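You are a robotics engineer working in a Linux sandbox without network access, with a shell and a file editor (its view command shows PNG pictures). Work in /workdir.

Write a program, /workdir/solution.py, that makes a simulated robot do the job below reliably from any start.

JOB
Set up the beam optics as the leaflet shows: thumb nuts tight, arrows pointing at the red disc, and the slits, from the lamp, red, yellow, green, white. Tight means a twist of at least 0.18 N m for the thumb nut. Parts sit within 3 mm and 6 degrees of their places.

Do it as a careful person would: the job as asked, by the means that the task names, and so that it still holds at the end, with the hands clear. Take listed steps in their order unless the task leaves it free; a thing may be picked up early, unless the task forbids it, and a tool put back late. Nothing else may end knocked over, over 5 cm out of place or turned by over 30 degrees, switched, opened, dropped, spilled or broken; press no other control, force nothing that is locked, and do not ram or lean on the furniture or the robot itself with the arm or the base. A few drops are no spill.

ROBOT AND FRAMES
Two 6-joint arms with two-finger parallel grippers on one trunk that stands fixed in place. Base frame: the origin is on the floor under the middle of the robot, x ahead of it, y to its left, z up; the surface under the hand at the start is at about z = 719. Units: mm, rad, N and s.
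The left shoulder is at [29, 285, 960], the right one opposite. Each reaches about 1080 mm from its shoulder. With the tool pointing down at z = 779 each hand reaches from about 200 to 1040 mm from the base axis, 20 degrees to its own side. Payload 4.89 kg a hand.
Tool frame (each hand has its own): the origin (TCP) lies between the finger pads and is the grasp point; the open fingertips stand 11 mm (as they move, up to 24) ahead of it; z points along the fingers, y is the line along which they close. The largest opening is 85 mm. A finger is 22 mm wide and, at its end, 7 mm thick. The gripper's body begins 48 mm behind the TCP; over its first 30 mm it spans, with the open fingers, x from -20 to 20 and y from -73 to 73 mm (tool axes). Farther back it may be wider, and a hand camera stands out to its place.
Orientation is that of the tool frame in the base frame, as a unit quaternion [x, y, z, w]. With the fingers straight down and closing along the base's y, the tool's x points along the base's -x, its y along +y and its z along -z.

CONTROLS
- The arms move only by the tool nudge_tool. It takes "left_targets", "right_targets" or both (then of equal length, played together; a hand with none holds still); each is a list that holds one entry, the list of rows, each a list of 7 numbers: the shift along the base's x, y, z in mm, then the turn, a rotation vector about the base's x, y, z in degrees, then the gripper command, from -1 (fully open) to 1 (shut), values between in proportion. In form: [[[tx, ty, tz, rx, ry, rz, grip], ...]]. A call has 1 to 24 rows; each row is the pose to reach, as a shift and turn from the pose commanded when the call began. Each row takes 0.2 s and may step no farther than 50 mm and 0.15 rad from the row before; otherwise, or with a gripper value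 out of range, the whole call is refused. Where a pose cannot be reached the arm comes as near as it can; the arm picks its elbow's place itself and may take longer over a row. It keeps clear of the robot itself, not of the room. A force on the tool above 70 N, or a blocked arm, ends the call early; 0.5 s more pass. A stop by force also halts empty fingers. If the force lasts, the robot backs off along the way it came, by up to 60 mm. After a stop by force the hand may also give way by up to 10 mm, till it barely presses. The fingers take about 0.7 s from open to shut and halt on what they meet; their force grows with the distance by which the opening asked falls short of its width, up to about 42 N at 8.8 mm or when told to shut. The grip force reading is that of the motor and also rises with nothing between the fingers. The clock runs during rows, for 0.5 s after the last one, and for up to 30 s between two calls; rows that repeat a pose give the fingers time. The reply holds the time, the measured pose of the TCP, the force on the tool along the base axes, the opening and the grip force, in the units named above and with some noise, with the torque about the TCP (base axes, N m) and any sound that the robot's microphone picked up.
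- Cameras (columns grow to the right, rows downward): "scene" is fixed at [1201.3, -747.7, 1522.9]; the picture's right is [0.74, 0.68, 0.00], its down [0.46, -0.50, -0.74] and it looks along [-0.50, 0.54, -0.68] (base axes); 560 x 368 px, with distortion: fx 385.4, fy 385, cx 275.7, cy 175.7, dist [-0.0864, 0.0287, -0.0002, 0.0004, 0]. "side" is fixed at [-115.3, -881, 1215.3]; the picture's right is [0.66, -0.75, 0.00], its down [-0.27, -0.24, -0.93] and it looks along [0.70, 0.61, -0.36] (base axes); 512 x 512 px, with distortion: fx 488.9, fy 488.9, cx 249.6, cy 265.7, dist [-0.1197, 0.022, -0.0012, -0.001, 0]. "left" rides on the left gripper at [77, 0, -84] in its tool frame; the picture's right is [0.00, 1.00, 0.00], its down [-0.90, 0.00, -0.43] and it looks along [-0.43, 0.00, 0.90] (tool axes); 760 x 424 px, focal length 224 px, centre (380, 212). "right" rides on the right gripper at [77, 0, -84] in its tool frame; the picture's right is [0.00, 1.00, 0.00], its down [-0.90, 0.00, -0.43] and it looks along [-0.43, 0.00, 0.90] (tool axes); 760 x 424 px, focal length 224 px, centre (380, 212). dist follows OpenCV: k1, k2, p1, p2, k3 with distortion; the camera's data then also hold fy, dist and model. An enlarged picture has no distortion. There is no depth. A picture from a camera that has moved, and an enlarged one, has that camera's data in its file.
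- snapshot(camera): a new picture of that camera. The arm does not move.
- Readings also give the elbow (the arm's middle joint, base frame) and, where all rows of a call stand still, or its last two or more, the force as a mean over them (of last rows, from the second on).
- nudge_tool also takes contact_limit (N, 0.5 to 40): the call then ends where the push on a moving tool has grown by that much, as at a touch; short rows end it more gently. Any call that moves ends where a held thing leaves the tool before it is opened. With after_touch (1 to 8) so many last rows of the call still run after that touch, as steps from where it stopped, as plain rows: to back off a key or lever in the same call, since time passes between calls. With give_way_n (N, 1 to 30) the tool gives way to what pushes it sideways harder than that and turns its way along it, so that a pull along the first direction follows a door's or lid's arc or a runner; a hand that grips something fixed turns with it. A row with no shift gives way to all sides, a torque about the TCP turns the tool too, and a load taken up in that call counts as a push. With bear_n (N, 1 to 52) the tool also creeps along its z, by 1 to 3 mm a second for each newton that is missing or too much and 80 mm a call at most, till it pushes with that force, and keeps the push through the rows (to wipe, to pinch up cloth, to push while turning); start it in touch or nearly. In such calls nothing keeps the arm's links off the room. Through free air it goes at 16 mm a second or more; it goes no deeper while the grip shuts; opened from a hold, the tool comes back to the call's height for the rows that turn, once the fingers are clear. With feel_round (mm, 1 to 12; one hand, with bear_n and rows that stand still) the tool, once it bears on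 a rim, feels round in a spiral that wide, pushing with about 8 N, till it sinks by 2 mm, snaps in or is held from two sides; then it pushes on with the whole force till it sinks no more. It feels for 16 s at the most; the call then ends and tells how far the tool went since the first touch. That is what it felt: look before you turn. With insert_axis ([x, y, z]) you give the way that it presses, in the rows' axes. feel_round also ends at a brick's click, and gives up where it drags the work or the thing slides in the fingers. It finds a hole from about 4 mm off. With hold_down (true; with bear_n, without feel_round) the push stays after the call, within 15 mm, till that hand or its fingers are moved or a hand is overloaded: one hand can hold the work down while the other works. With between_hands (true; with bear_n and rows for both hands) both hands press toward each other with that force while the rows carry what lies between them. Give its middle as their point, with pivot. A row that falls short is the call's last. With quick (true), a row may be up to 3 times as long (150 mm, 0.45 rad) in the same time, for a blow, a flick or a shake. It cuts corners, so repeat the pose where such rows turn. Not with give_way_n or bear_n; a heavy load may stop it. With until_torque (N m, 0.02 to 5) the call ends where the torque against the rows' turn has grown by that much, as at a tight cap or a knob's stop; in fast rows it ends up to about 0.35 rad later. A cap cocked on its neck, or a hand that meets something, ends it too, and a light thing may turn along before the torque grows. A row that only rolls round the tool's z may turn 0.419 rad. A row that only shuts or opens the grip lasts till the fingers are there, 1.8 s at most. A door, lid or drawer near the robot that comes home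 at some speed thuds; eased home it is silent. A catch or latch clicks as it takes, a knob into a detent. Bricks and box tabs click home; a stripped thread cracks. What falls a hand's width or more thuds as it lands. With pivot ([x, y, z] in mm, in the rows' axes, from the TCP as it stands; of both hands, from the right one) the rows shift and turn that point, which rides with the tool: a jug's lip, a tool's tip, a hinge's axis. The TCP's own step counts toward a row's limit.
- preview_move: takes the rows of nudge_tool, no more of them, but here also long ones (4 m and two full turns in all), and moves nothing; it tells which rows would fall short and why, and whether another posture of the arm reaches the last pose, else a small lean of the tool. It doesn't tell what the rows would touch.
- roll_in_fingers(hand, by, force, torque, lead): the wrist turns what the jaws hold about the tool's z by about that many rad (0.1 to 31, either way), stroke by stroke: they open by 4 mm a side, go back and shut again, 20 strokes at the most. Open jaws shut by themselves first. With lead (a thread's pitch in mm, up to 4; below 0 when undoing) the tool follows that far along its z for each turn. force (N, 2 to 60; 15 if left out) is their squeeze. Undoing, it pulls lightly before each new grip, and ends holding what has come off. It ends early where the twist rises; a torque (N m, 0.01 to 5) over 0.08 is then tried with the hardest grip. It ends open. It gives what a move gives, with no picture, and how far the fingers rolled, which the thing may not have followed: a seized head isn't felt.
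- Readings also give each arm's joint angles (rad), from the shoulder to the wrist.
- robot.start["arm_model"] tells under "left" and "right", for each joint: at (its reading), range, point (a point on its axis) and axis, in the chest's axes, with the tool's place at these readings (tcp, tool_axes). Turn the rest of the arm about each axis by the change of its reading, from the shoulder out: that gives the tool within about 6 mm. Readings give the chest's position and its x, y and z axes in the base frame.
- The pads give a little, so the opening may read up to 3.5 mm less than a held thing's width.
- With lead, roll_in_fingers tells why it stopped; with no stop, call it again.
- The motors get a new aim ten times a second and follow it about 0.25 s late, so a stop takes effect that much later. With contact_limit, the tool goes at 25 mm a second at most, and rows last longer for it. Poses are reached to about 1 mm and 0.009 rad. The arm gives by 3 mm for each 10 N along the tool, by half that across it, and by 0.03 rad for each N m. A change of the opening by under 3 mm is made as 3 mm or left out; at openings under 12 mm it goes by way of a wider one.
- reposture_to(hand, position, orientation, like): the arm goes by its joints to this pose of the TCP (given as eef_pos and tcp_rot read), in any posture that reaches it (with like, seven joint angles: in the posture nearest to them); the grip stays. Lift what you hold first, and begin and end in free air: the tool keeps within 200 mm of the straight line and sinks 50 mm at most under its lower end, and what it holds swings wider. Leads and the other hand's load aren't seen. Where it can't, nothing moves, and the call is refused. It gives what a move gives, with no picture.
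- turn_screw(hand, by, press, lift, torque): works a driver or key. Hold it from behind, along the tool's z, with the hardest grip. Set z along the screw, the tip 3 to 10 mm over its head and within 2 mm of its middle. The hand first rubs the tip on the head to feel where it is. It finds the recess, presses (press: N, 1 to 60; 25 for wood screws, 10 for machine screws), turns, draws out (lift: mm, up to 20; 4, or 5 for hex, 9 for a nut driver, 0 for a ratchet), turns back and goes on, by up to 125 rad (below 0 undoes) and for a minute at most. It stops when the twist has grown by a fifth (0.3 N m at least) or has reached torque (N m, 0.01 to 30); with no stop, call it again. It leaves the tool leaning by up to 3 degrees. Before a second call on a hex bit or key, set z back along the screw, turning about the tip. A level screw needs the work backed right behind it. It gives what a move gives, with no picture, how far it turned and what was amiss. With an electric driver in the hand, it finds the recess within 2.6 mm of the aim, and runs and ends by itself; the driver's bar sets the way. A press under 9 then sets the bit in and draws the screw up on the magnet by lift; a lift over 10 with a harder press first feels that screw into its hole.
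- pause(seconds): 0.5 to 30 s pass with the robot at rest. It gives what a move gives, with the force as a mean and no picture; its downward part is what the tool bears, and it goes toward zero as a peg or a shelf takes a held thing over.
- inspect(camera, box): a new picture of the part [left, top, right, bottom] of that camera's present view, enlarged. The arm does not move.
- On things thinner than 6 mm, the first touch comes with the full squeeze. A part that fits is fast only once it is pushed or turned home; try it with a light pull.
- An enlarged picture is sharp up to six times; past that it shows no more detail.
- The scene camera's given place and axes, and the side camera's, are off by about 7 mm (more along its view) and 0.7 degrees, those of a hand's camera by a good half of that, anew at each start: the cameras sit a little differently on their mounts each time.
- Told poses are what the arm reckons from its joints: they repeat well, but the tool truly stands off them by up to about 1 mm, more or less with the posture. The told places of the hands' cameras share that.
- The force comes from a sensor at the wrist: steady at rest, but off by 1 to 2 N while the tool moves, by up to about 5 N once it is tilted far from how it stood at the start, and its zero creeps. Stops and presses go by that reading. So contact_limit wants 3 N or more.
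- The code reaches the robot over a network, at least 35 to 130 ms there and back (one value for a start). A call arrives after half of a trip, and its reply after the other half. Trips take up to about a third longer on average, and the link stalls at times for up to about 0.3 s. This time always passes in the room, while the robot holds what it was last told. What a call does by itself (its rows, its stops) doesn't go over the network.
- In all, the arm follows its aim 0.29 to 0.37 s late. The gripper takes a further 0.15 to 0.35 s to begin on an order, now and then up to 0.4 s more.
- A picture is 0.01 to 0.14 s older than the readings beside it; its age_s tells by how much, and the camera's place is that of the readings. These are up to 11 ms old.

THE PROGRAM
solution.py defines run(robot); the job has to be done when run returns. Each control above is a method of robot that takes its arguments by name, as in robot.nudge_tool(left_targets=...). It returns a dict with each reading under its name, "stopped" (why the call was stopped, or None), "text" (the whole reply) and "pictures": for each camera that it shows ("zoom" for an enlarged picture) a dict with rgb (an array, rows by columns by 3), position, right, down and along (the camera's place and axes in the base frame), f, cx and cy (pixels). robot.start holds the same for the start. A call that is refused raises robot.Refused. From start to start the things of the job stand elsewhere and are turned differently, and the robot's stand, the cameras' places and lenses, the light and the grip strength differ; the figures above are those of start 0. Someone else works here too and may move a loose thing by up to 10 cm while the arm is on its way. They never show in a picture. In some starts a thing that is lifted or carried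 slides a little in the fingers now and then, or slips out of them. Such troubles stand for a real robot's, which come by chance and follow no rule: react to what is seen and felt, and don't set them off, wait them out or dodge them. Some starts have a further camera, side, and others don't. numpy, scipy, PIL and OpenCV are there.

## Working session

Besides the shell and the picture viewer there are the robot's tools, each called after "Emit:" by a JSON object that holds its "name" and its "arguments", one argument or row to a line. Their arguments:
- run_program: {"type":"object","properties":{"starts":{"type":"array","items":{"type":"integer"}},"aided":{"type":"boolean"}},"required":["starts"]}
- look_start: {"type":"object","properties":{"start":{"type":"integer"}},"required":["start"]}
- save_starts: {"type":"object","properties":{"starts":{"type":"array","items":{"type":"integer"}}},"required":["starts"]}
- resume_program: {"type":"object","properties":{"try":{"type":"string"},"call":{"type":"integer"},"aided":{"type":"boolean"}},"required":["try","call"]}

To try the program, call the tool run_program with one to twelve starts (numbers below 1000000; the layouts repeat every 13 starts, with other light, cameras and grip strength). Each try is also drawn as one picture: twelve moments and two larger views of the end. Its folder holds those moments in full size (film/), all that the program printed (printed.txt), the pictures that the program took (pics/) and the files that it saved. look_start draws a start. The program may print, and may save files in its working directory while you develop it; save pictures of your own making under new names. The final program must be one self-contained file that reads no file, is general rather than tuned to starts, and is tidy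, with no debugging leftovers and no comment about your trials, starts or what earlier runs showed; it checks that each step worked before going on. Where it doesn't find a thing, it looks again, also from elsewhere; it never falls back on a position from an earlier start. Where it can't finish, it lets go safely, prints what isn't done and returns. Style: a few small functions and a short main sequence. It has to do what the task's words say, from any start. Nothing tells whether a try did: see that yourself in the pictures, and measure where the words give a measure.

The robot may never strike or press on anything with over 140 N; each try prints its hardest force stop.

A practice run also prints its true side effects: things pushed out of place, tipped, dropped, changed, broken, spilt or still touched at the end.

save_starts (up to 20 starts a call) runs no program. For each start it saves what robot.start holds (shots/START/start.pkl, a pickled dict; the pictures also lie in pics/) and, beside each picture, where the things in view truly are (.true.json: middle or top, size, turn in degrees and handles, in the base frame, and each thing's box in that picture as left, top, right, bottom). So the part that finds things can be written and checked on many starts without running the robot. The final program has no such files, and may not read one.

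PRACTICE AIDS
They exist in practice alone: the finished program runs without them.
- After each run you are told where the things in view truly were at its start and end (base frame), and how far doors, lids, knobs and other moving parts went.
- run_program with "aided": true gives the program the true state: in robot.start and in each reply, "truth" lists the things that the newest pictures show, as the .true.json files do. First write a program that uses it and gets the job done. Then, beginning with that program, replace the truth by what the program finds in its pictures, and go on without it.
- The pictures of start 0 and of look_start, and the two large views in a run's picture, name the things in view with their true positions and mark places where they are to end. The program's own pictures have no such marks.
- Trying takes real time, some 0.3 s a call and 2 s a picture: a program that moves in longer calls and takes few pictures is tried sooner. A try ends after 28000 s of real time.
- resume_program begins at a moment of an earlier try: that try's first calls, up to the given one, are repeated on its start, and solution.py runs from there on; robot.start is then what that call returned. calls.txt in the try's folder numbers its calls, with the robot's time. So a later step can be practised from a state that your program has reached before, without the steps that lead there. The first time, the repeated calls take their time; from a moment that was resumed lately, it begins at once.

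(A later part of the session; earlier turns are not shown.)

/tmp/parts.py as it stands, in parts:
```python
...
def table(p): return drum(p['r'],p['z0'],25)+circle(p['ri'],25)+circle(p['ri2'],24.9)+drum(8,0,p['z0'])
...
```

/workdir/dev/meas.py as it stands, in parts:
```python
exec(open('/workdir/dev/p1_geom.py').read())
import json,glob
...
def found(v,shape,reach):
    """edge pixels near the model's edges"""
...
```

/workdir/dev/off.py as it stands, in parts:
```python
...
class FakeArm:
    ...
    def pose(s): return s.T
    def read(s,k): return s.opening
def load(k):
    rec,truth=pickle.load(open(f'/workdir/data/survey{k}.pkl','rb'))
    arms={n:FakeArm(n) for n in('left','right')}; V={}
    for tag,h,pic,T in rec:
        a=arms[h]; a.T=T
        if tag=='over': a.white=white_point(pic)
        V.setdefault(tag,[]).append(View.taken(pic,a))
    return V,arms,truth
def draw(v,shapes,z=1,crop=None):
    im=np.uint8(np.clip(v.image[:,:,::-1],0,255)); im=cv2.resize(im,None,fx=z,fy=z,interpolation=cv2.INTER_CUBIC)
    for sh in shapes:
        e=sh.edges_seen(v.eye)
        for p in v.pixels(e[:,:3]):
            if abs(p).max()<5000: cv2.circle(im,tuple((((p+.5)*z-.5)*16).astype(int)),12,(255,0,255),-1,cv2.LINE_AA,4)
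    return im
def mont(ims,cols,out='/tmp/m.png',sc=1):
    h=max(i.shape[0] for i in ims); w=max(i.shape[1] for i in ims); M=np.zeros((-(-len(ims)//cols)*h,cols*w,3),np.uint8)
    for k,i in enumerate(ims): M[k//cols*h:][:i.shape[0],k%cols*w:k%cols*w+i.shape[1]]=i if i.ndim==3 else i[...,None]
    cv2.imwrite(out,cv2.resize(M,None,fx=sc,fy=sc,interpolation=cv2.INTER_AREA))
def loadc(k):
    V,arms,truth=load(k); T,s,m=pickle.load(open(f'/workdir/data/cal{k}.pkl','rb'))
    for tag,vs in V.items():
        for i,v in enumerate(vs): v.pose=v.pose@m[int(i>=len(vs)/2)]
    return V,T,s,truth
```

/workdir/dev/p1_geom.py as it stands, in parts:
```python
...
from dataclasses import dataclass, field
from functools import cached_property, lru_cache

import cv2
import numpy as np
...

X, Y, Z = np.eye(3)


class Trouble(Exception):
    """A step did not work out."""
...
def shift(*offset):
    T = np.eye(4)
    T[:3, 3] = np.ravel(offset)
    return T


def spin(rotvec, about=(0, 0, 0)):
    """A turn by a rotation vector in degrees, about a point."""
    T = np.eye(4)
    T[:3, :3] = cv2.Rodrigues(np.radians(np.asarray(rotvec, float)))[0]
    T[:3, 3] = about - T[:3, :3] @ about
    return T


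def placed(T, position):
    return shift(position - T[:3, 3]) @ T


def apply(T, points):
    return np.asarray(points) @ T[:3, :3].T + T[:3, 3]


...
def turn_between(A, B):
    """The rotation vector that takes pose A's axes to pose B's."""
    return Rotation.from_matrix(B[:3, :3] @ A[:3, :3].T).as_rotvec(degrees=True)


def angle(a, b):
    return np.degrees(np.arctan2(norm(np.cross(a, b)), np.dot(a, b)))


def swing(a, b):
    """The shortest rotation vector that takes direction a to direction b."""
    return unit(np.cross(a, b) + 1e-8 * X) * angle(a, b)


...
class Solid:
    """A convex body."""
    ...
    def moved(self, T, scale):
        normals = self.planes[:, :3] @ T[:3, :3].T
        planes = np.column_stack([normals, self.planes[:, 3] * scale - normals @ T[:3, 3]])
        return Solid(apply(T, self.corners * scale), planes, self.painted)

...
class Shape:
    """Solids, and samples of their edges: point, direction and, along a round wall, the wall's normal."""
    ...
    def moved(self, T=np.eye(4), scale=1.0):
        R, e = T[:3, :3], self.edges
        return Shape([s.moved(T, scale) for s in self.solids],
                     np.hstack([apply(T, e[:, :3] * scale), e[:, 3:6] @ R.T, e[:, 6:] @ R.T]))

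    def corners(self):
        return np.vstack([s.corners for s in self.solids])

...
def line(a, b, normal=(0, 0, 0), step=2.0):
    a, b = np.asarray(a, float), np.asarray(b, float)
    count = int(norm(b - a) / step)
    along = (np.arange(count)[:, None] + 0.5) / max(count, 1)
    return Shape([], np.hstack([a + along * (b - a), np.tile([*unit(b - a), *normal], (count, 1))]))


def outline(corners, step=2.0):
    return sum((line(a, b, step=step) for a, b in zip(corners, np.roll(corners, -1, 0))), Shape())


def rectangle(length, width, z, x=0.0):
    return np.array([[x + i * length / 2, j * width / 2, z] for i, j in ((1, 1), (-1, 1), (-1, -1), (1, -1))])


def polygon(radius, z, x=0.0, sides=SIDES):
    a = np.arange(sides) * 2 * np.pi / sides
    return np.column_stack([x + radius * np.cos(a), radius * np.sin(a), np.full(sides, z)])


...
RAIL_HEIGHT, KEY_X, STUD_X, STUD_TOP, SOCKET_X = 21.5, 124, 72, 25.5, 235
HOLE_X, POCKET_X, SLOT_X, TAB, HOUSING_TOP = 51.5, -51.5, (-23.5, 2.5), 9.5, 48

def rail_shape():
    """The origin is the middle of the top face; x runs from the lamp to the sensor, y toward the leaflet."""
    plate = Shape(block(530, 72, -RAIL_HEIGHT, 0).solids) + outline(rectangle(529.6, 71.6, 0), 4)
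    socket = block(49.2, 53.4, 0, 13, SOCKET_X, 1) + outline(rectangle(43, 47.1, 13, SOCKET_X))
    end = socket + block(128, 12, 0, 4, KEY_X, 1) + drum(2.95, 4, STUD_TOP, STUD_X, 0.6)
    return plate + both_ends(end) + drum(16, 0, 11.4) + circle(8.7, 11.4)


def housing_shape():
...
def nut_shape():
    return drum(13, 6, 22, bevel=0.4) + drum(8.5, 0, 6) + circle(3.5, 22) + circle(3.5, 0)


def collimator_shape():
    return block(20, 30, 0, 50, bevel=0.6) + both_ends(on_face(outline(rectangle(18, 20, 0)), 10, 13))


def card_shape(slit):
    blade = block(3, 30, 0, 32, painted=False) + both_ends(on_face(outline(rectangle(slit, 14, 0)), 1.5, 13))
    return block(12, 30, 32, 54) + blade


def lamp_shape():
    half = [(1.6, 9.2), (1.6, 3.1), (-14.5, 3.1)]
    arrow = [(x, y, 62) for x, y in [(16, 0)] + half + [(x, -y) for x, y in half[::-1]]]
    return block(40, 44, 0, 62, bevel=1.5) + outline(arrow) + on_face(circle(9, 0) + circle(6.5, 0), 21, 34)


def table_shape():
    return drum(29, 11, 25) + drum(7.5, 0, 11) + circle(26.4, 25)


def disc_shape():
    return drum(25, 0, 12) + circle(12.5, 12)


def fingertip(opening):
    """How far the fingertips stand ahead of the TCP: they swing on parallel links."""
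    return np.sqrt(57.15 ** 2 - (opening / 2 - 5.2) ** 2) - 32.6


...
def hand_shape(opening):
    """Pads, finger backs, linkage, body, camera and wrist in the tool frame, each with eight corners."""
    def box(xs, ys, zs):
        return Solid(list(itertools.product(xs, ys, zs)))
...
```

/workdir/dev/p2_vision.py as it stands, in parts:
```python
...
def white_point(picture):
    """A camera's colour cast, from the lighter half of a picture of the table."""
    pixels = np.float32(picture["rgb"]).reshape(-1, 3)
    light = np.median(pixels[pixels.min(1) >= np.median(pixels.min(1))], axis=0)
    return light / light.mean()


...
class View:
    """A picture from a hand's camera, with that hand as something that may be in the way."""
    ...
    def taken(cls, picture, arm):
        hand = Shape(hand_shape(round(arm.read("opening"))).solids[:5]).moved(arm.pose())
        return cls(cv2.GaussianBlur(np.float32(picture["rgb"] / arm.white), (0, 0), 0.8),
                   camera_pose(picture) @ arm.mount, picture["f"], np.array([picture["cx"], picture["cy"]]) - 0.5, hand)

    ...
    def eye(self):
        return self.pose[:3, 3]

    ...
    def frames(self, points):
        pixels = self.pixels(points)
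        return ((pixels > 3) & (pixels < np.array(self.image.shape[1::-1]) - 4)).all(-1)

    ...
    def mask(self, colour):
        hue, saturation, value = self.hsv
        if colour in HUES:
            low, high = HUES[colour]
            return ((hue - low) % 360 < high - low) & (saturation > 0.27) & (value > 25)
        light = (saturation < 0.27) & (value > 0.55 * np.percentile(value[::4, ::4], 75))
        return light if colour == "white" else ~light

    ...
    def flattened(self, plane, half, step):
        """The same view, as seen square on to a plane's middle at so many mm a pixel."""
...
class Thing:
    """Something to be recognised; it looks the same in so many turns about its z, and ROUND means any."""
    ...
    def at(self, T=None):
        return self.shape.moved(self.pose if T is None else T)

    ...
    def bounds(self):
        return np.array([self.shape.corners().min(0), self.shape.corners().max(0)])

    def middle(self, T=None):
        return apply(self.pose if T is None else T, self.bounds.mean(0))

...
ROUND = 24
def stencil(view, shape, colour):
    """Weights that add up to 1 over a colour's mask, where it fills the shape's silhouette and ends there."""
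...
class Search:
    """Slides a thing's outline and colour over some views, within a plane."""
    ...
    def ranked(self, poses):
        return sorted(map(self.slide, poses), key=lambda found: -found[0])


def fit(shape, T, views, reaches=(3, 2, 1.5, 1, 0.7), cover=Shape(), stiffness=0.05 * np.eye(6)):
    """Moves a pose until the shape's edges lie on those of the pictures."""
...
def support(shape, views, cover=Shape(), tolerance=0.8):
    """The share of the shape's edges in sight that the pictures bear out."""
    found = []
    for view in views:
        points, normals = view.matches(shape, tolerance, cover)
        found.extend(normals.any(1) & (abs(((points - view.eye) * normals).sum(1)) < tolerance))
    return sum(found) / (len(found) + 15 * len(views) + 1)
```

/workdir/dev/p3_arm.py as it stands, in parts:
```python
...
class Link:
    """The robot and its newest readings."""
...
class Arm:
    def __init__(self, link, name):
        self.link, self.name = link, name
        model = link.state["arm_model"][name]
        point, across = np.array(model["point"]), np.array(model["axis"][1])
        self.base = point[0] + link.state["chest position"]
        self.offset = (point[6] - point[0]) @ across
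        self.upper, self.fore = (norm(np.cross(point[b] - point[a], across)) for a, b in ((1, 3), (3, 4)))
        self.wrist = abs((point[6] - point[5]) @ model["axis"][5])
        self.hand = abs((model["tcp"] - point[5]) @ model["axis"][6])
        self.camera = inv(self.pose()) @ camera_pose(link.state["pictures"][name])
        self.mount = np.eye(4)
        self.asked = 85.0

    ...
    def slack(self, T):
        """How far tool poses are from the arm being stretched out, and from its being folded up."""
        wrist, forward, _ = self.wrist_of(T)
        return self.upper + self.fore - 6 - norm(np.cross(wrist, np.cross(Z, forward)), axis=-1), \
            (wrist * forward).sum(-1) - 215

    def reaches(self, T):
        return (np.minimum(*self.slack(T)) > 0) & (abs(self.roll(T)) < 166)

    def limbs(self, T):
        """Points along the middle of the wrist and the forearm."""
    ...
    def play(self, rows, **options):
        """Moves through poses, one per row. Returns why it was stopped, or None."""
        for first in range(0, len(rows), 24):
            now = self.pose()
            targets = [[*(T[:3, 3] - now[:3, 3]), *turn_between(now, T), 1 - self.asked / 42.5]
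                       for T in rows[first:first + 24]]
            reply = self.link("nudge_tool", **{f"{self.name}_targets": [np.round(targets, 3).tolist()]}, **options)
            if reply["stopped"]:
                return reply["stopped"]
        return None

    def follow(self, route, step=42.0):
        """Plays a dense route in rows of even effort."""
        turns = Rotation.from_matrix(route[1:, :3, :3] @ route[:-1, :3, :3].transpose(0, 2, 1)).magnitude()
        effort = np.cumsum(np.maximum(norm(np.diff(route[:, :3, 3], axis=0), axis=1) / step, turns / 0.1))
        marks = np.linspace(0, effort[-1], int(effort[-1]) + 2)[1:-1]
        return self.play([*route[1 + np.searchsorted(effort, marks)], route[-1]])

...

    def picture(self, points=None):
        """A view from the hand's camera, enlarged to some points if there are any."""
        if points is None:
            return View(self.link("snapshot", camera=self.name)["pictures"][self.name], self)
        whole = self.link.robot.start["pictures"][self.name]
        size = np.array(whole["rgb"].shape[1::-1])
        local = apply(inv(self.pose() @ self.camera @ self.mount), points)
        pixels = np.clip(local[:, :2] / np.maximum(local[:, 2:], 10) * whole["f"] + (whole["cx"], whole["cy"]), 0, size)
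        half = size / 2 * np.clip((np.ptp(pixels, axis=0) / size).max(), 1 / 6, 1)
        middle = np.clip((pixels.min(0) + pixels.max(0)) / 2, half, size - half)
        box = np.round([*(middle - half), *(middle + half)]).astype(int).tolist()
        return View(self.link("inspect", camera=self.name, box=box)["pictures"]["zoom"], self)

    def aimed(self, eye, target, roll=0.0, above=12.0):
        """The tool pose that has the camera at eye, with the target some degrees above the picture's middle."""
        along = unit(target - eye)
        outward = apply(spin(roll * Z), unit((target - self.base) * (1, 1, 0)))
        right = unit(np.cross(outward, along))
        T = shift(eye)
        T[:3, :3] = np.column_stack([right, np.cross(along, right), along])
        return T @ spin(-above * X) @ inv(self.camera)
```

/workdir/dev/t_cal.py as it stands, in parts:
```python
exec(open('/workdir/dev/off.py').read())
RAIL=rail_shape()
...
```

View /tmp/m.png

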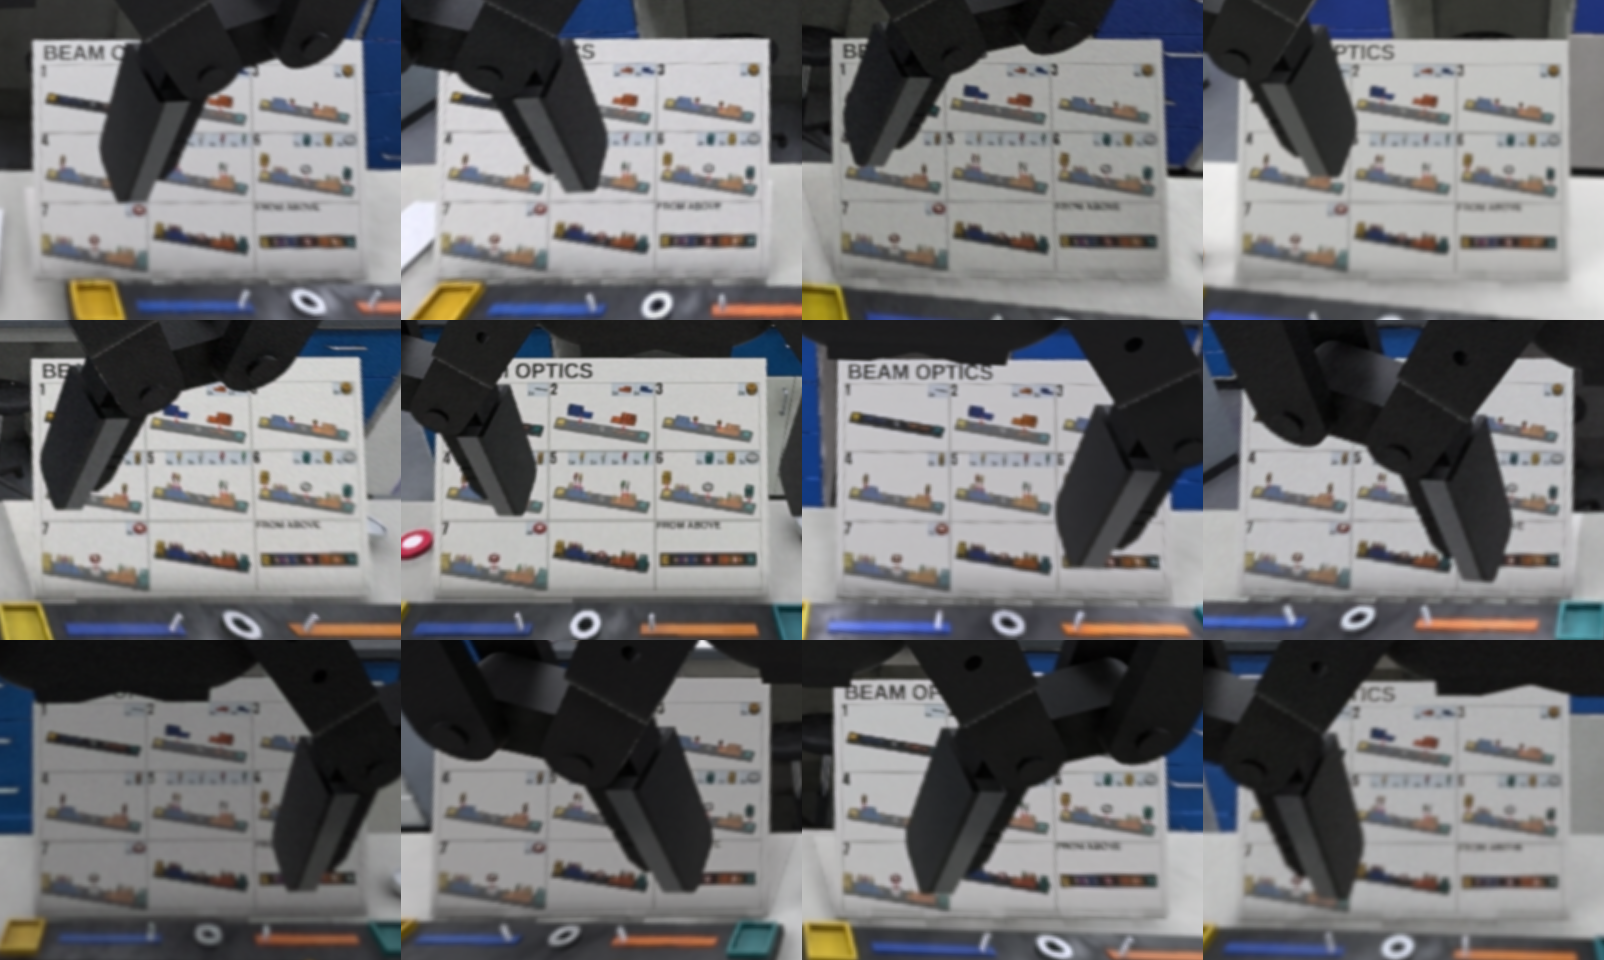

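```bash
cd /workdir && python - <<'E'
s=open('dev/p1_geom.py').read()
s=s.replace('''def fingertip(opening):''','''def leaflet_shape():
    """The origin is the middle of the front edge of its foot; the printed panels lean back toward +y."""
    stand = Solid([(x, y, z) for x in (-210, 210) for y, z in ((0, 0), (141.3, 265.7), (193, 0))])
    lines = [line((x, 10, 0), (x, 275, 0), step=8) for x in (-203, -67.5, 67.5, 203)]
    lines += [line((-203, y, 0), (203, y, 0), step=8) for y in (10, 99.5, 187.5, 275)]
    face = sum(lines, outline(rectangle(420, 301, 0) + 150.5 * Y, 6))
    return Shape([stand]) + face.moved(spin(LEAFLET_SLOPE * X))


def fingertip(opening):''').replace("HOLE_X, POCKET_X,","LEAFLET_SLOPE = 62\nHOLE_X, POCKET_X,",1)
open('dev/p1_geom.py','w').write(s)
E
cat >> dev/p2_vision.py <<'E'


def likeness(thing, T, views, cover):
    """From 0 to 1: how well the views bear out both the edges and the colour of a thing in this pose."""
    shape, plane = thing.at(T), shift(thing.middle(T))
    flats = [view.flattened(plane, 1.3 * thing.radius + 5, 1) for view in views]
    tint = max((stencil(flat, shape, thing.colour) * flat.mask(thing.colour)).sum() for flat in flats)
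    return support(shape, views, cover) * np.clip(tint / 0.75, 0, 1) ** 2


def resting(thing, spot, step=15):
    """The poses in which a thing may lie with its middle over a spot."""
    for down in (-Z, Z, X, Y, -X, -Y)[:{1: 6, 2: 4, ROUND: 3}[thing.turns]]:
        T = spin(swing(down, -Z)) @ shift(-thing.bounds.mean(0))
        lift = -thing.at(T).corners()[:, 2].min()
        for yaw in np.arange(0, 360 / thing.turns if down[2] else 360, step):
            yield shift(spot + lift * Z) @ spin(yaw * Z) @ T


def lookalikes(thing, T):
    """The poses in which a thing takes up nearly the same box."""
    size, kept = np.ptp(thing.bounds, axis=0), {}
    for turn in sorted(Rotation.create_group("O"), key=Rotation.magnitude):
        R = turn.as_matrix().round()
        if abs(abs(R) @ size - size).max() < 5:
            front = {1: R[:, 0], 2: abs(R[:, 0]), ROUND: ()}[thing.turns]
            kept.setdefault((*R[:, 2], *front), T @ spin(turn.as_rotvec(degrees=True), thing.bounds.mean(0)))
    return list(kept.values())


def climb(search, T):
    """Lifts and tips a pose for as long as that suits the views better."""
    best = search.ranked(shift(0, 0, z) @ T for z in (0, 10, 20))[0]
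    for _ in range(6):
        changes = [spin(7 * axis, search.thing.middle(best[1])) for axis in (X, Y, Z)] + [shift(0, 0, 4)]
        better = search.ranked(way @ best[1] for change in changes for way in (change, inv(change)))[0]
        if better[0] < best[0] + 0.005:
            break
        best = better
    return best


def recognise(thing, spot, radius, views, cover):
    """The likeness and the pose of the best match for a thing round a spot on the table."""
    plane, step = shift(spot + 0.5 * np.ptp(thing.bounds, axis=0).min() * Z), np.clip(thing.radius / 24, 1, 2)
    rough = Search(thing, views[:1], plane, radius, step).ranked(resting(thing, spot))
    search = Search(thing, views, shift(thing.middle(rough[0][1])), 24, step)
    rough = search.ranked(shift(0, 0, z) @ T for _, T in rough[:8] for z in (0, 10))
    if rough[0][0] < 0.5:
        return 0.0, rough[0][1]

    def polished(T):
        T = fit(thing.shape, T, views, cover=cover)
        return likeness(thing, T, views, cover), T
    best = max((polished(climb(search, T)[1]) for _, T in rough[:3]), key=first)
    return max([best, *map(polished, lookalikes(thing, best[1])[1:])], key=first)
E
python - <<'E'
s=open('/workdir/dev/p1_geom.py').read()
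s=s.replace("from functools import cached_property, lru_cache\n","from functools import cached_property, lru_cache\nfrom operator import itemgetter\n").replace("X, Y, Z = np.eye(3)\n","X, Y, Z = np.eye(3)\nfirst = itemgetter(0)\n")
open('/workdir/dev/p1_geom.py','w').write(s)
s=open('/workdir/dev/p2_vision.py').read()
s=s.replace("key=lambda found: -found[0])","key=first, reverse=True)")
open('/workdir/dev/p2_vision.py','w').write(s)
s=open('/workdir/dev/p3_arm.py').read()
s=s.replace("for first in range(0, len(rows), 24)","for done in range(0, len(rows), 24)").replace("rows[first:first + 24]","rows[done:done + 24]")
open('/workdir/dev/p3_arm.py','w').write(s)
E
cat >> dev/off.py <<'E'
def kit(s):
    L=[('blue slit housing',housing_shape(),'blue',1),('orange slit housing',housing_shape(),'orange',1),('thumb nut',nut_shape(),'yellow',ROUND),('collimator block',collimator_shape(),'yellow',2),
    ('red slit card',card_shape(2),'red',2),('yellow slit card',card_shape(1),'yellow',2),('green slit card',card_shape(.4),'green',2),('white slit card',card_shape(3.8),'white',2),
    ('setting lamp',lamp_shape(),'yellow',1),('light sensor',lamp_shape(),'teal',1),('sample table',table_shape(),'white',ROUND),('test disc',disc_shape(),'red',ROUND),('purple slit card',card_shape(1),'purple',2)]
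    return {n:Thing(n,sh.moved(scale=s),c,t) for n,sh,c,t in L}
def best_views(views,spot,r,n=3):
    ring=spot+polygon(r,15,sides=8)
    ok=[v for v in views if v.frames(ring).mean()>.6]
    return sorted(ok,key=lambda v:angle(v.eye-spot,Z)-100*v.frames(ring).mean())[:n]
def patch(v,shapes,c,r,txt='',px=75):
    f=v.flattened(shift(c),r,r/px); im=draw(f,shapes); cv2.putText(im,txt,(2,12),0,.4,(0,0,0),1); return im
E
cat > dev/t_rec.py <<'E'
exec(open('/workdir/dev/off.py').read())
for k in map(int,sys.argv[1:]):
    V,T,s,truth=loadc(k); K=kit(s); tz=T[2,3]-21.5*s; rail=rail_shape().moved(T,s); ims=[]; res=[]; t0=time.time(); o=''
    for t in sorted(truth,key=lambda t:t['name']):
        if t['name'] not in K: continue
        th=K[t['name']]; spot=np.array([*t['centre'][:2],tz])+[7,-6,0]
        vs=best_views(V['survey']+V['cal'],spot,th.radius)
        if not vs: o+=f"[{t['name']} unseen] "; ims.append(np.zeros((151,151,3),np.uint8)); continue
        sc,G=recognise(th,spot,25,vs,rail); e=norm(th.middle(G)-t['centre']); dt=angle(G[:3,2],Z)-t['tilt']
        ims.append(patch(vs[0],[th.at(G)],np.array(t['centre']),th.radius*1.3,f'{k} {sc:.2f} e{e:.1f} t{dt:.0f} n{len(vs)}')); res.append((t,sc,G))
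        if e>2.5 or abs(dt)>5 or sc<.5: o+=f"[{t['name']} {sc:.2f} e{e:.1f} t{dt:.0f} n{len(vs)}] "
    print(k,round(time.time()-t0),o); pickle.dump((ims,res),open(f'/tmp/rec{k}.pkl','wb'))
E
cat > dev/par.sh <<'E'
export OMP_NUM_THREADS=1 OPENBLAS_NUM_THREADS=1; (python $1 1 2 3 4 5 6 > /tmp/a.txt 2>&1 & python $1 7 8 9 10 11 12 13 >/tmp/b.txt 2>&1; wait); cat /tmp/a.txt /tmp/b.txt
E
bash dev/par.sh dev/t_rec.py
```

```text
1 13 [light sensor 0.62 e2.2 t180 n3] [purple slit card 0.44 e0.9 t0 n3] [setting lamp 0.80 e1.7 t180 n3] 
2 12 [light sensor 0.72 e2.2 t180 n2] [setting lamp 0.81 e0.3 t180 n3] 
3 13 [setting lamp 0.85 e1.5 t180 n3] [thumb nut 0.81 e1.4 t8 n3] 
4 13 [red slit card 0.67 e2.5 t5 n3] [setting lamp 0.79 e0.6 t178 n3] [thumb nut 0.74 e3.7 t6 n3] 
5 12 [collimator block 0.76 e3.4 t1 n3] [light sensor 0.68 e0.8 t179 n3] [red slit card 0.62 e2.9 t6 n3] [sample table 0.68 e4.8 t6 n2] [setting lamp 0.73 e0.9 t144 n3] [white slit card 0.63 e3.0 t1 n3] 
6 11 [purple slit card 0.48 e4.1 t7 n3] [setting lamp 0.77 e1.5 t180 n3] 
7 13 [purple slit card 0.51 e4.3 t6 n3] [red slit card 0.63 e2.6 t3 n3] [sample table 0.84 e2.8 t2 n3] [setting lamp 0.81 e1.5 t179 n3] 
8 12 [light sensor 0.65 e2.2 t180 n3] [setting lamp 0.86 e2.7 t180 n3] [thumb nut 0.84 e3.0 t8 n3] 
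9 11 [light sensor 0.77 e6.4 t170 n3] [sample table 0.59 e10.4 t180 n1] [setting lamp 0.86 e2.9 t180 n2] [thumb nut 0.80 e2.3 t9 n3] 
10 12 [collimator block 0.76 e2.7 t1 n3] [sample table 0.67 e2.9 t7 n3] [setting lamp 0.85 e1.0 t179 n3] [white slit card 0.72 e4.3 t-6 n2] 
11 11 [collimator block 0.79 e3.5 t0 n3] [light sensor 0.44 e2.1 t70 n3] [purple slit card 0.53 e3.8 t-1 n3] [sample table 0.65 e4.4 t1 n3] [setting lamp 0.82 e0.9 t180 n3] 
12 11 [collimator block 0.75 e2.6 t0 n3] [green slit card 0.71 e2.6 t-7 n3] [light sensor 0.84 e1.3 t180 n3] [purple slit card 0.57 e3.2 t-1 n3] [thumb nut 0.83 e2.3 t5 n3] [white slit card 0.58 e3.3 t2 n3] [yellow slit card 0.64 e3.1 t-2 n2] 
13 11 [light sensor 0.77 e1.0 t180 n3] [setting lamp 0.73 e2.1 t180 n3] 
```

```bash
cd /workdir && cat > /tmp/t.py <<'E'
exec(open('/workdir/dev/off.py').read())
ims=[]
for k in (12,4,10):
    V,T,s,truth=loadc(k); K=kit(s)
    for t,sc,G in pickle.load(open(f'/tmp/rec{k}.pkl','rb'))[1]:
        th=K[t['name']]
        if t['name'] in('setting lamp','light sensor','sample table','white slit card','red slit card','yellow slit card'):
            c=np.array(t['centre']); v=best_views(V['survey']+V['cal'],c,th.radius)[0]
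            if 'l' in t['name'] and th.turns==1: G=min(lookalikes(th,G),key=lambda H:norm(turn_between(H,spin(t['yaw']*Z))))
            ims.append(patch(v,[th.at(G)],c,th.radius*1.15,t['name'],150))
mont(ims,6)
E
python /tmp/t.py
```

```text
(no output)
```

View /tmp/m.png

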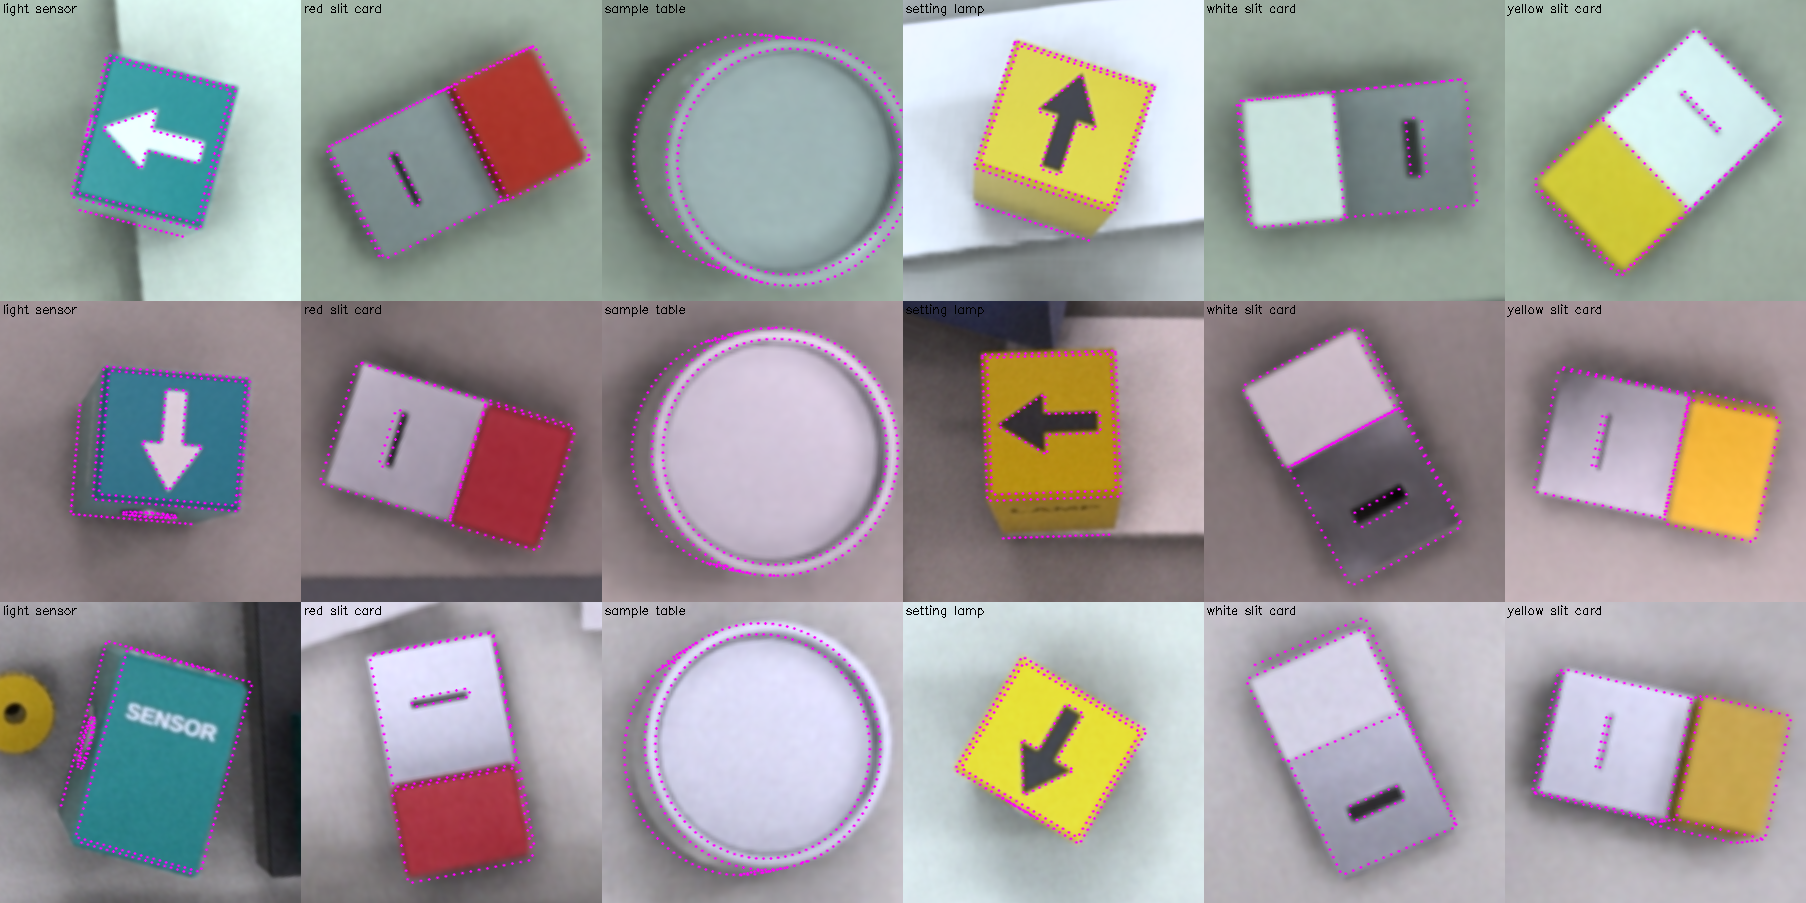

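```bash
cd /workdir && cat > dev/p4_bench.py <<'E'


# ---------------------------------------------------------------- keeping clear

CELL, MAP_CORNER, MAP_SIZE = 2.0, np.array([100.0, -1100.0]), (700, 1100)


def cells(points):
    index = np.clip(np.rint((points[..., :2] - MAP_CORNER) / CELL).astype(int), 0, np.subtract(MAP_SIZE, 1))
    return index[..., 0], index[..., 1]


@lru_cache(None)
def hand_points(opening):
    """Lattices of points in the fingers, and in the rest of the hand."""
    shares = np.linspace((1, 0), (0, 1), 4)
    points = np.kron(np.kron(shares, shares), shares) @ [solid.corners for solid in hand_shape(opening).solids]
    return np.vstack(points[:4]), np.vstack(points[4:])


class Terrain:
    """A map of heights: the ground, and the tops of some shapes on it."""

    def __init__(self, ground, shape):
        self.heights, self.grown = ground.copy(), {}
        for solid in shape.solids:
            rows, columns = (np.arange(index.min(), index.max() + 1) for index in cells(solid.corners))
            grid = MAP_CORNER + CELL * np.dstack(np.meshgrid(rows, columns, indexing="ij"))
            upward = solid.planes[:, 2] + 1e-7
            z = -(grid @ solid.planes[:, :2].T + solid.planes[:, 3]) / upward
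            top, under = z[..., upward > 0].min(-1), z[..., upward < 0].max(-1)
            patch = np.ix_(rows, columns)
            self.heights[patch] = np.maximum(self.heights[patch], top * (top > under))

    def over(self, points, margin):
        """How high the lowest of some points is above whatever lies within a margin of it."""
        if margin not in self.grown:
            form = cv2.MORPH_ELLIPSE if margin < 10 else cv2.MORPH_RECT
            self.grown[margin] = cv2.dilate(self.heights, cv2.getStructuringElement(form, (margin + 1,) * 2))
        return (points[..., 2] - self.grown[margin][cells(points)]).min(-1)

    def clears(self, arm, poses, opening, margin):
        """Which of some tool poses keep the fingers a margin from everything, and the arm well away."""
        fingers, body = (points @ poses[:, :3, :3].transpose(0, 2, 1) + poses[:, None, :3, 3]
                         for points in hand_points(round(opening)))
        return ((self.over(fingers, margin) > 1) & (self.over(body, margin + 6) > 5)
                & (self.over(arm.limbs(poses), 50) > 45))


class Bench:
    """The arms, and what is known of the table and the things on it."""

    def __init__(self, robot):
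        self.link = Link(robot)
        self.arms = [Arm(self.link, name) for name in ("left", "right")]
        self.level, self.scale, self.things = TABLE_LEVEL, 1.0, []
        self.relief = np.zeros(MAP_SIZE, np.float32)

    def others(self, *left_out):
        return sum((t.at() for t in self.things if t.pose is not None and t not in left_out), Shape())

    def terrain(self, *left_out):
        return Terrain(self.relief + np.float32(self.level), self.others(*left_out))

    def park(self, arm):
        rest = shift(420, 1.45 * arm.base[1], TABLE_LEVEL + 340) @ spin(180 * Y)
        if norm((arm.pose() - rest)[:3, 3]) > 20:
            self.travel(arm, rest)

    def go(self, arm, goal, held=None):
        self.park(next(other for other in self.arms if other is not arm))
        self.travel(arm, goal, held)

    def travel(self, arm, goal, held=None):
        """Goes up, across and down, drawing back toward the robot where the leaflet is in the way."""
        start, terrain = arm.pose(), self.terrain(held)
        lowest = max(start[2, 3], goal[2, 3], self.level + (200 if held else 160))
        routes = []
        for rise, back in itertools.product((0, 70), (0, 100, 200, 320)):
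            a, b = (np.array([*T[:2, 3], lowest + rise]) for T in (start, goal))
            front = max(a[0], b[0]) - back
            route = arm.route(start, goal, [a, *(np.minimum(c, (front, np.inf, np.inf)) for c in (a, b)), b])
            tight = sum((~terrain.clears(arm, route[::6], arm.asked, margin)).sum() * weight
                        for margin, weight in ((2, 100), (20, 2)))
            if held:
                load = route[::6] @ inv(start) @ shift(held.middle())
                tight += 20 * (terrain.over(load[:, None, :3, 3], 2 * int(held.radius / 2)) < 30).sum()
            routes.append((tight + (rise + back) / 50, route))
        stopped = arm.follow(min(routes, key=first)[1])
        if stopped or norm((arm.pose() - goal)[:3, 3]) > 6:
            raise Trouble(f"the {arm.name} hand did not get there ({stopped})")

    def viewpoints(self, arm, spot, distance, count):
        """A cost, and tool poses that show a spot from as straight above as can be and from some sides."""
        options, terrain = [], self.terrain()
        for tilt, azimuth in [(0, 0), *itertools.product((15, 28, 40, 52), range(0, 360, 30))]:
            sight = apply(spin(azimuth * Z) @ spin(tilt * Y), Z)
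            if terrain.over(spot + np.outer(np.arange(130, distance, 10), sight), 20) > 0:
                options += [(abs(roll) / 8 + more / 10 + 2 * max(tilt - 35, 0), sight,
                             arm.aimed(spot + (distance + more) * sight, spot, roll))
                            for roll in (0, 70, -70) for more in (0, 110)]
        poses = np.reshape([T for _, _, T in options], (-1, 4, 4))
        free = arm.reaches(poses) & terrain.clears(arm, poses, 85, 20) & (poses[:, 2, 3] > self.level + 115)
        options, chosen = list(itertools.compress(options, free)), []
        for _ in range(count * bool(options)):
            chosen.append(min(((cost - spread(sight, [s for _, s, _ in chosen]), sight, T)
                               for cost, sight, T in options), key=first))
        return sum(map(first, chosen)) if chosen else np.inf, [T for _, _, T in chosen]

    def look(self, spot, radius, count=1, distance=260):
        """Views of a spot's surroundings, by the arm that gets the best ones."""
        plans = []
        for arm in self.arms:
            cost, poses = self.viewpoints(arm, spot, distance, count)
            plans.append((cost + norm(spot - arm.base) / 25 + norm(spot - arm.pose()[:3, 3]) / 50, arm, poses))
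        _, arm, poses = min(plans, key=first)
        views = []
        for T in poses[::-1]:
            self.go(arm, T)
            views.insert(0, arm.picture(spot, radius))
        return views


def spread(sight, others):
    """What a line of sight adds to those before it; the first had best be upright."""
    if len(others) < 2:
        return min(angle(sight, others[0]), 45) if others else -2 * angle(sight, Z)
    off_plane = abs(90 - angle(sight, np.cross(*others[:2])))
    return min(angle(sight, other) for other in others) + 0.3 * off_plane + 0.3 * angle(sight, others[-1])
E
python - <<'E'
s=open('/workdir/dev/p3_arm.py').read()
a=s.index('    def picture(self'); b=s.index('    def aimed(')
s=s[:a]+'''    def picture(self, spot=None, radius=0):
        """A view from the hand's camera, enlarged to the surroundings of a spot if one is given."""
        if spot is None:
            return View.taken(self.link("snapshot", camera=self.name)["pictures"][self.name], self)
        whole = self.link.robot.start["pictures"][self.name]
        size, local = np.array(whole["rgb"].shape[1::-1]), apply(inv(self.pose() @ self.camera @ self.mount), spot)
        half = size / 2 * np.clip(2 * radius * whole["f"] / local[2] / size[1], 1 / 6, 1)
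        middle = np.clip(local[:2] / local[2] * whole["f"] + (whole["cx"], whole["cy"]), half, size - half)
        box = np.round([*(middle - half), *(middle + half)]).astype(int).tolist()
        return View.taken(self.link("inspect", camera=self.name, box=box)["pictures"]["zoom"], self)

'''+s[b:]
s=s.replace("        self.mount = np.eye(4)\n","        self.mount, self.white = np.eye(4), white_point(link.state[\"pictures\"][name])\n")
s=s.replace("        return (np.minimum(*self.slack(T)) > 0) & (abs(self.roll(T)) < 166)","""        across = np.minimum(*((T[..., 1, 3] - k * T[..., 1, 2]) * np.sign(self.base[1]) for k in (0, self.hand)))
        return (np.minimum(*self.slack(T)) > 0) & (abs(self.roll(T)) < 166) & (across > -0.5 * T[..., 0, 3])""")
open('/workdir/dev/p3_arm.py','w').write(s)
s=open('/workdir/dev/p1_geom.py').read()
s=s.replace("LEAFLET_SLOPE = 62","TABLE_LEVEL, LEAFLET_SLOPE = 719, 62")
open('/workdir/dev/p1_geom.py','w').write(s)
E
cat > /tmp/t.py <<'E'
exec(open('/workdir/dev/off.py').read())
for k in range(1,14):
    V,T,s,truth=loadc(k); L=[t for t in truth if t['name']=='leaflet'][0]; tz=T[2,3]-21.5*s; t0=time.time()
    st=pickle.load(open(f'shots/{k}/start.pkl','rb'))
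    th=Thing('leaflet',leaflet_shape(),'white'); o=''
    for v in V['over']:
        G0=placed(T,apply(T,(0,70,0))*(1,1,0)+tz*Z); plane=G0@spin(62*X)@shift(0,150,0)
        sc,G=Search(th,[v],plane,150,3).ranked(G0@shift(0,d,0)@spin(y*Z) for d in range(-70,71,10) for y in range(-9,10,3))[0]
        G=fit(th.shape,G,[v],(5,3,3,2),stiffness=np.diag([.01]*3+[1e4,1e4,1]))
        q=(v.eye[2]-tz)/(v.eye[2]-G[2,3]); G=placed(G,v.eye+q*(G[:3,3]-v.eye))
        o+=f" | {sc:.2f} {apply(G,(0,96.5*q,0))[:2]-L['centre'][:2]} w{420*q-L['size'][0]:.0f} yaw{turn_between(spin(L['yaw']*Z),G)[2]:.1f}"
    print(k,o,round(time.time()-t0,1),white_point(st['pictures']['left']),white_point(st['pictures']['right']))
E
python /tmp/t.py
```

```text
1  | 0.98 [6.96 2.25] w-6 yaw-0.2 | 0.74 [6.37 6.51] w-5 yaw-0.3 1.5 [0.95 1.02 1.02] [0.99 1.02 0.98]
2  | 0.84 [4.3  1.69] w1 yaw-0.5 | 0.93 [3.83 1.36] w0 yaw-0.3 1.5 [1.01 0.99 1.  ] [1.   1.01 0.99]
3  | 0.73 [ 7.83 -3.75] w4 yaw-0.4 | 0.75 [ 7.46 -4.85] w-2 yaw-0.5 1.5 [1.01 1.01 0.98] [1.04 1.01 0.95]
4  | 0.85 [ 5.73 -0.38] w1 yaw0.4 | 1.00 [ 6.29 -2.22] w-2 yaw0.0 1.5 [0.98 1.05 0.97] [1.   1.04 0.96]
5  | 0.81 [ 3.41 -0.93] w5 yaw0.8 | 0.72 [3.38 1.5 ] w-2 yaw1.9 1.5 [1. 1. 1.] [0.95 1.07 0.98]
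6  | 0.73 [ 3.7  17.27] w-29 yaw0.9 | 0.70 [11.16  4.88] w13 yaw-0.8 1.4 [1.04 0.96 1.  ] [1.01 1.01 0.99]
7  | 0.90 [6.8  2.54] w-1 yaw0.2 | 0.84 [6.64 1.37] w-1 yaw0.6 1.5 [0.99 1.04 0.97] [0.98 1.05 0.98]
8  | 0.70 [4.46 0.46] w-4 yaw-2.0 | 0.76 [  12.39 -138.84] w-4 yaw0.7 1.5 [1.   1.05 0.95] [1.03 1.02 0.95]
9  | 0.94 [ 4.91 -5.44] w-3 yaw-0.4 | 0.78 [ 5.03 -4.88] w-4 yaw-0.4 1.5 [1.01 1.02 0.97] [1.08 1.01 0.92]
10  | 0.78 [-1.39 -2.04] w1 yaw-2.5 | 0.74 [ 1.44 -2.52] w4 yaw-1.2 1.4 [1.1 1.  0.9] [1.06 1.03 0.92]
11  | 0.84 [1.23 2.97] w9 yaw0.3 | 0.82 [-0.12 -1.2 ] w1 yaw-0.2 1.4 [1.07 0.99 0.94] [1.1  1.01 0.89]
12  | 0.88 [4.88 1.55] w-4 yaw-0.4 | 0.68 [8.53 0.56] w3 yaw0.1 1.3 [1.04 1.03 0.93] [1.06 0.98 0.96]
13  | 0.85 [ 3.12 -1.43] w-3 yaw0.0 | 0.90 [ 3.94 -2.83] w-2 yaw0.1 1.3 [1.04 1.   0.96] [1. 1. 1.]
```

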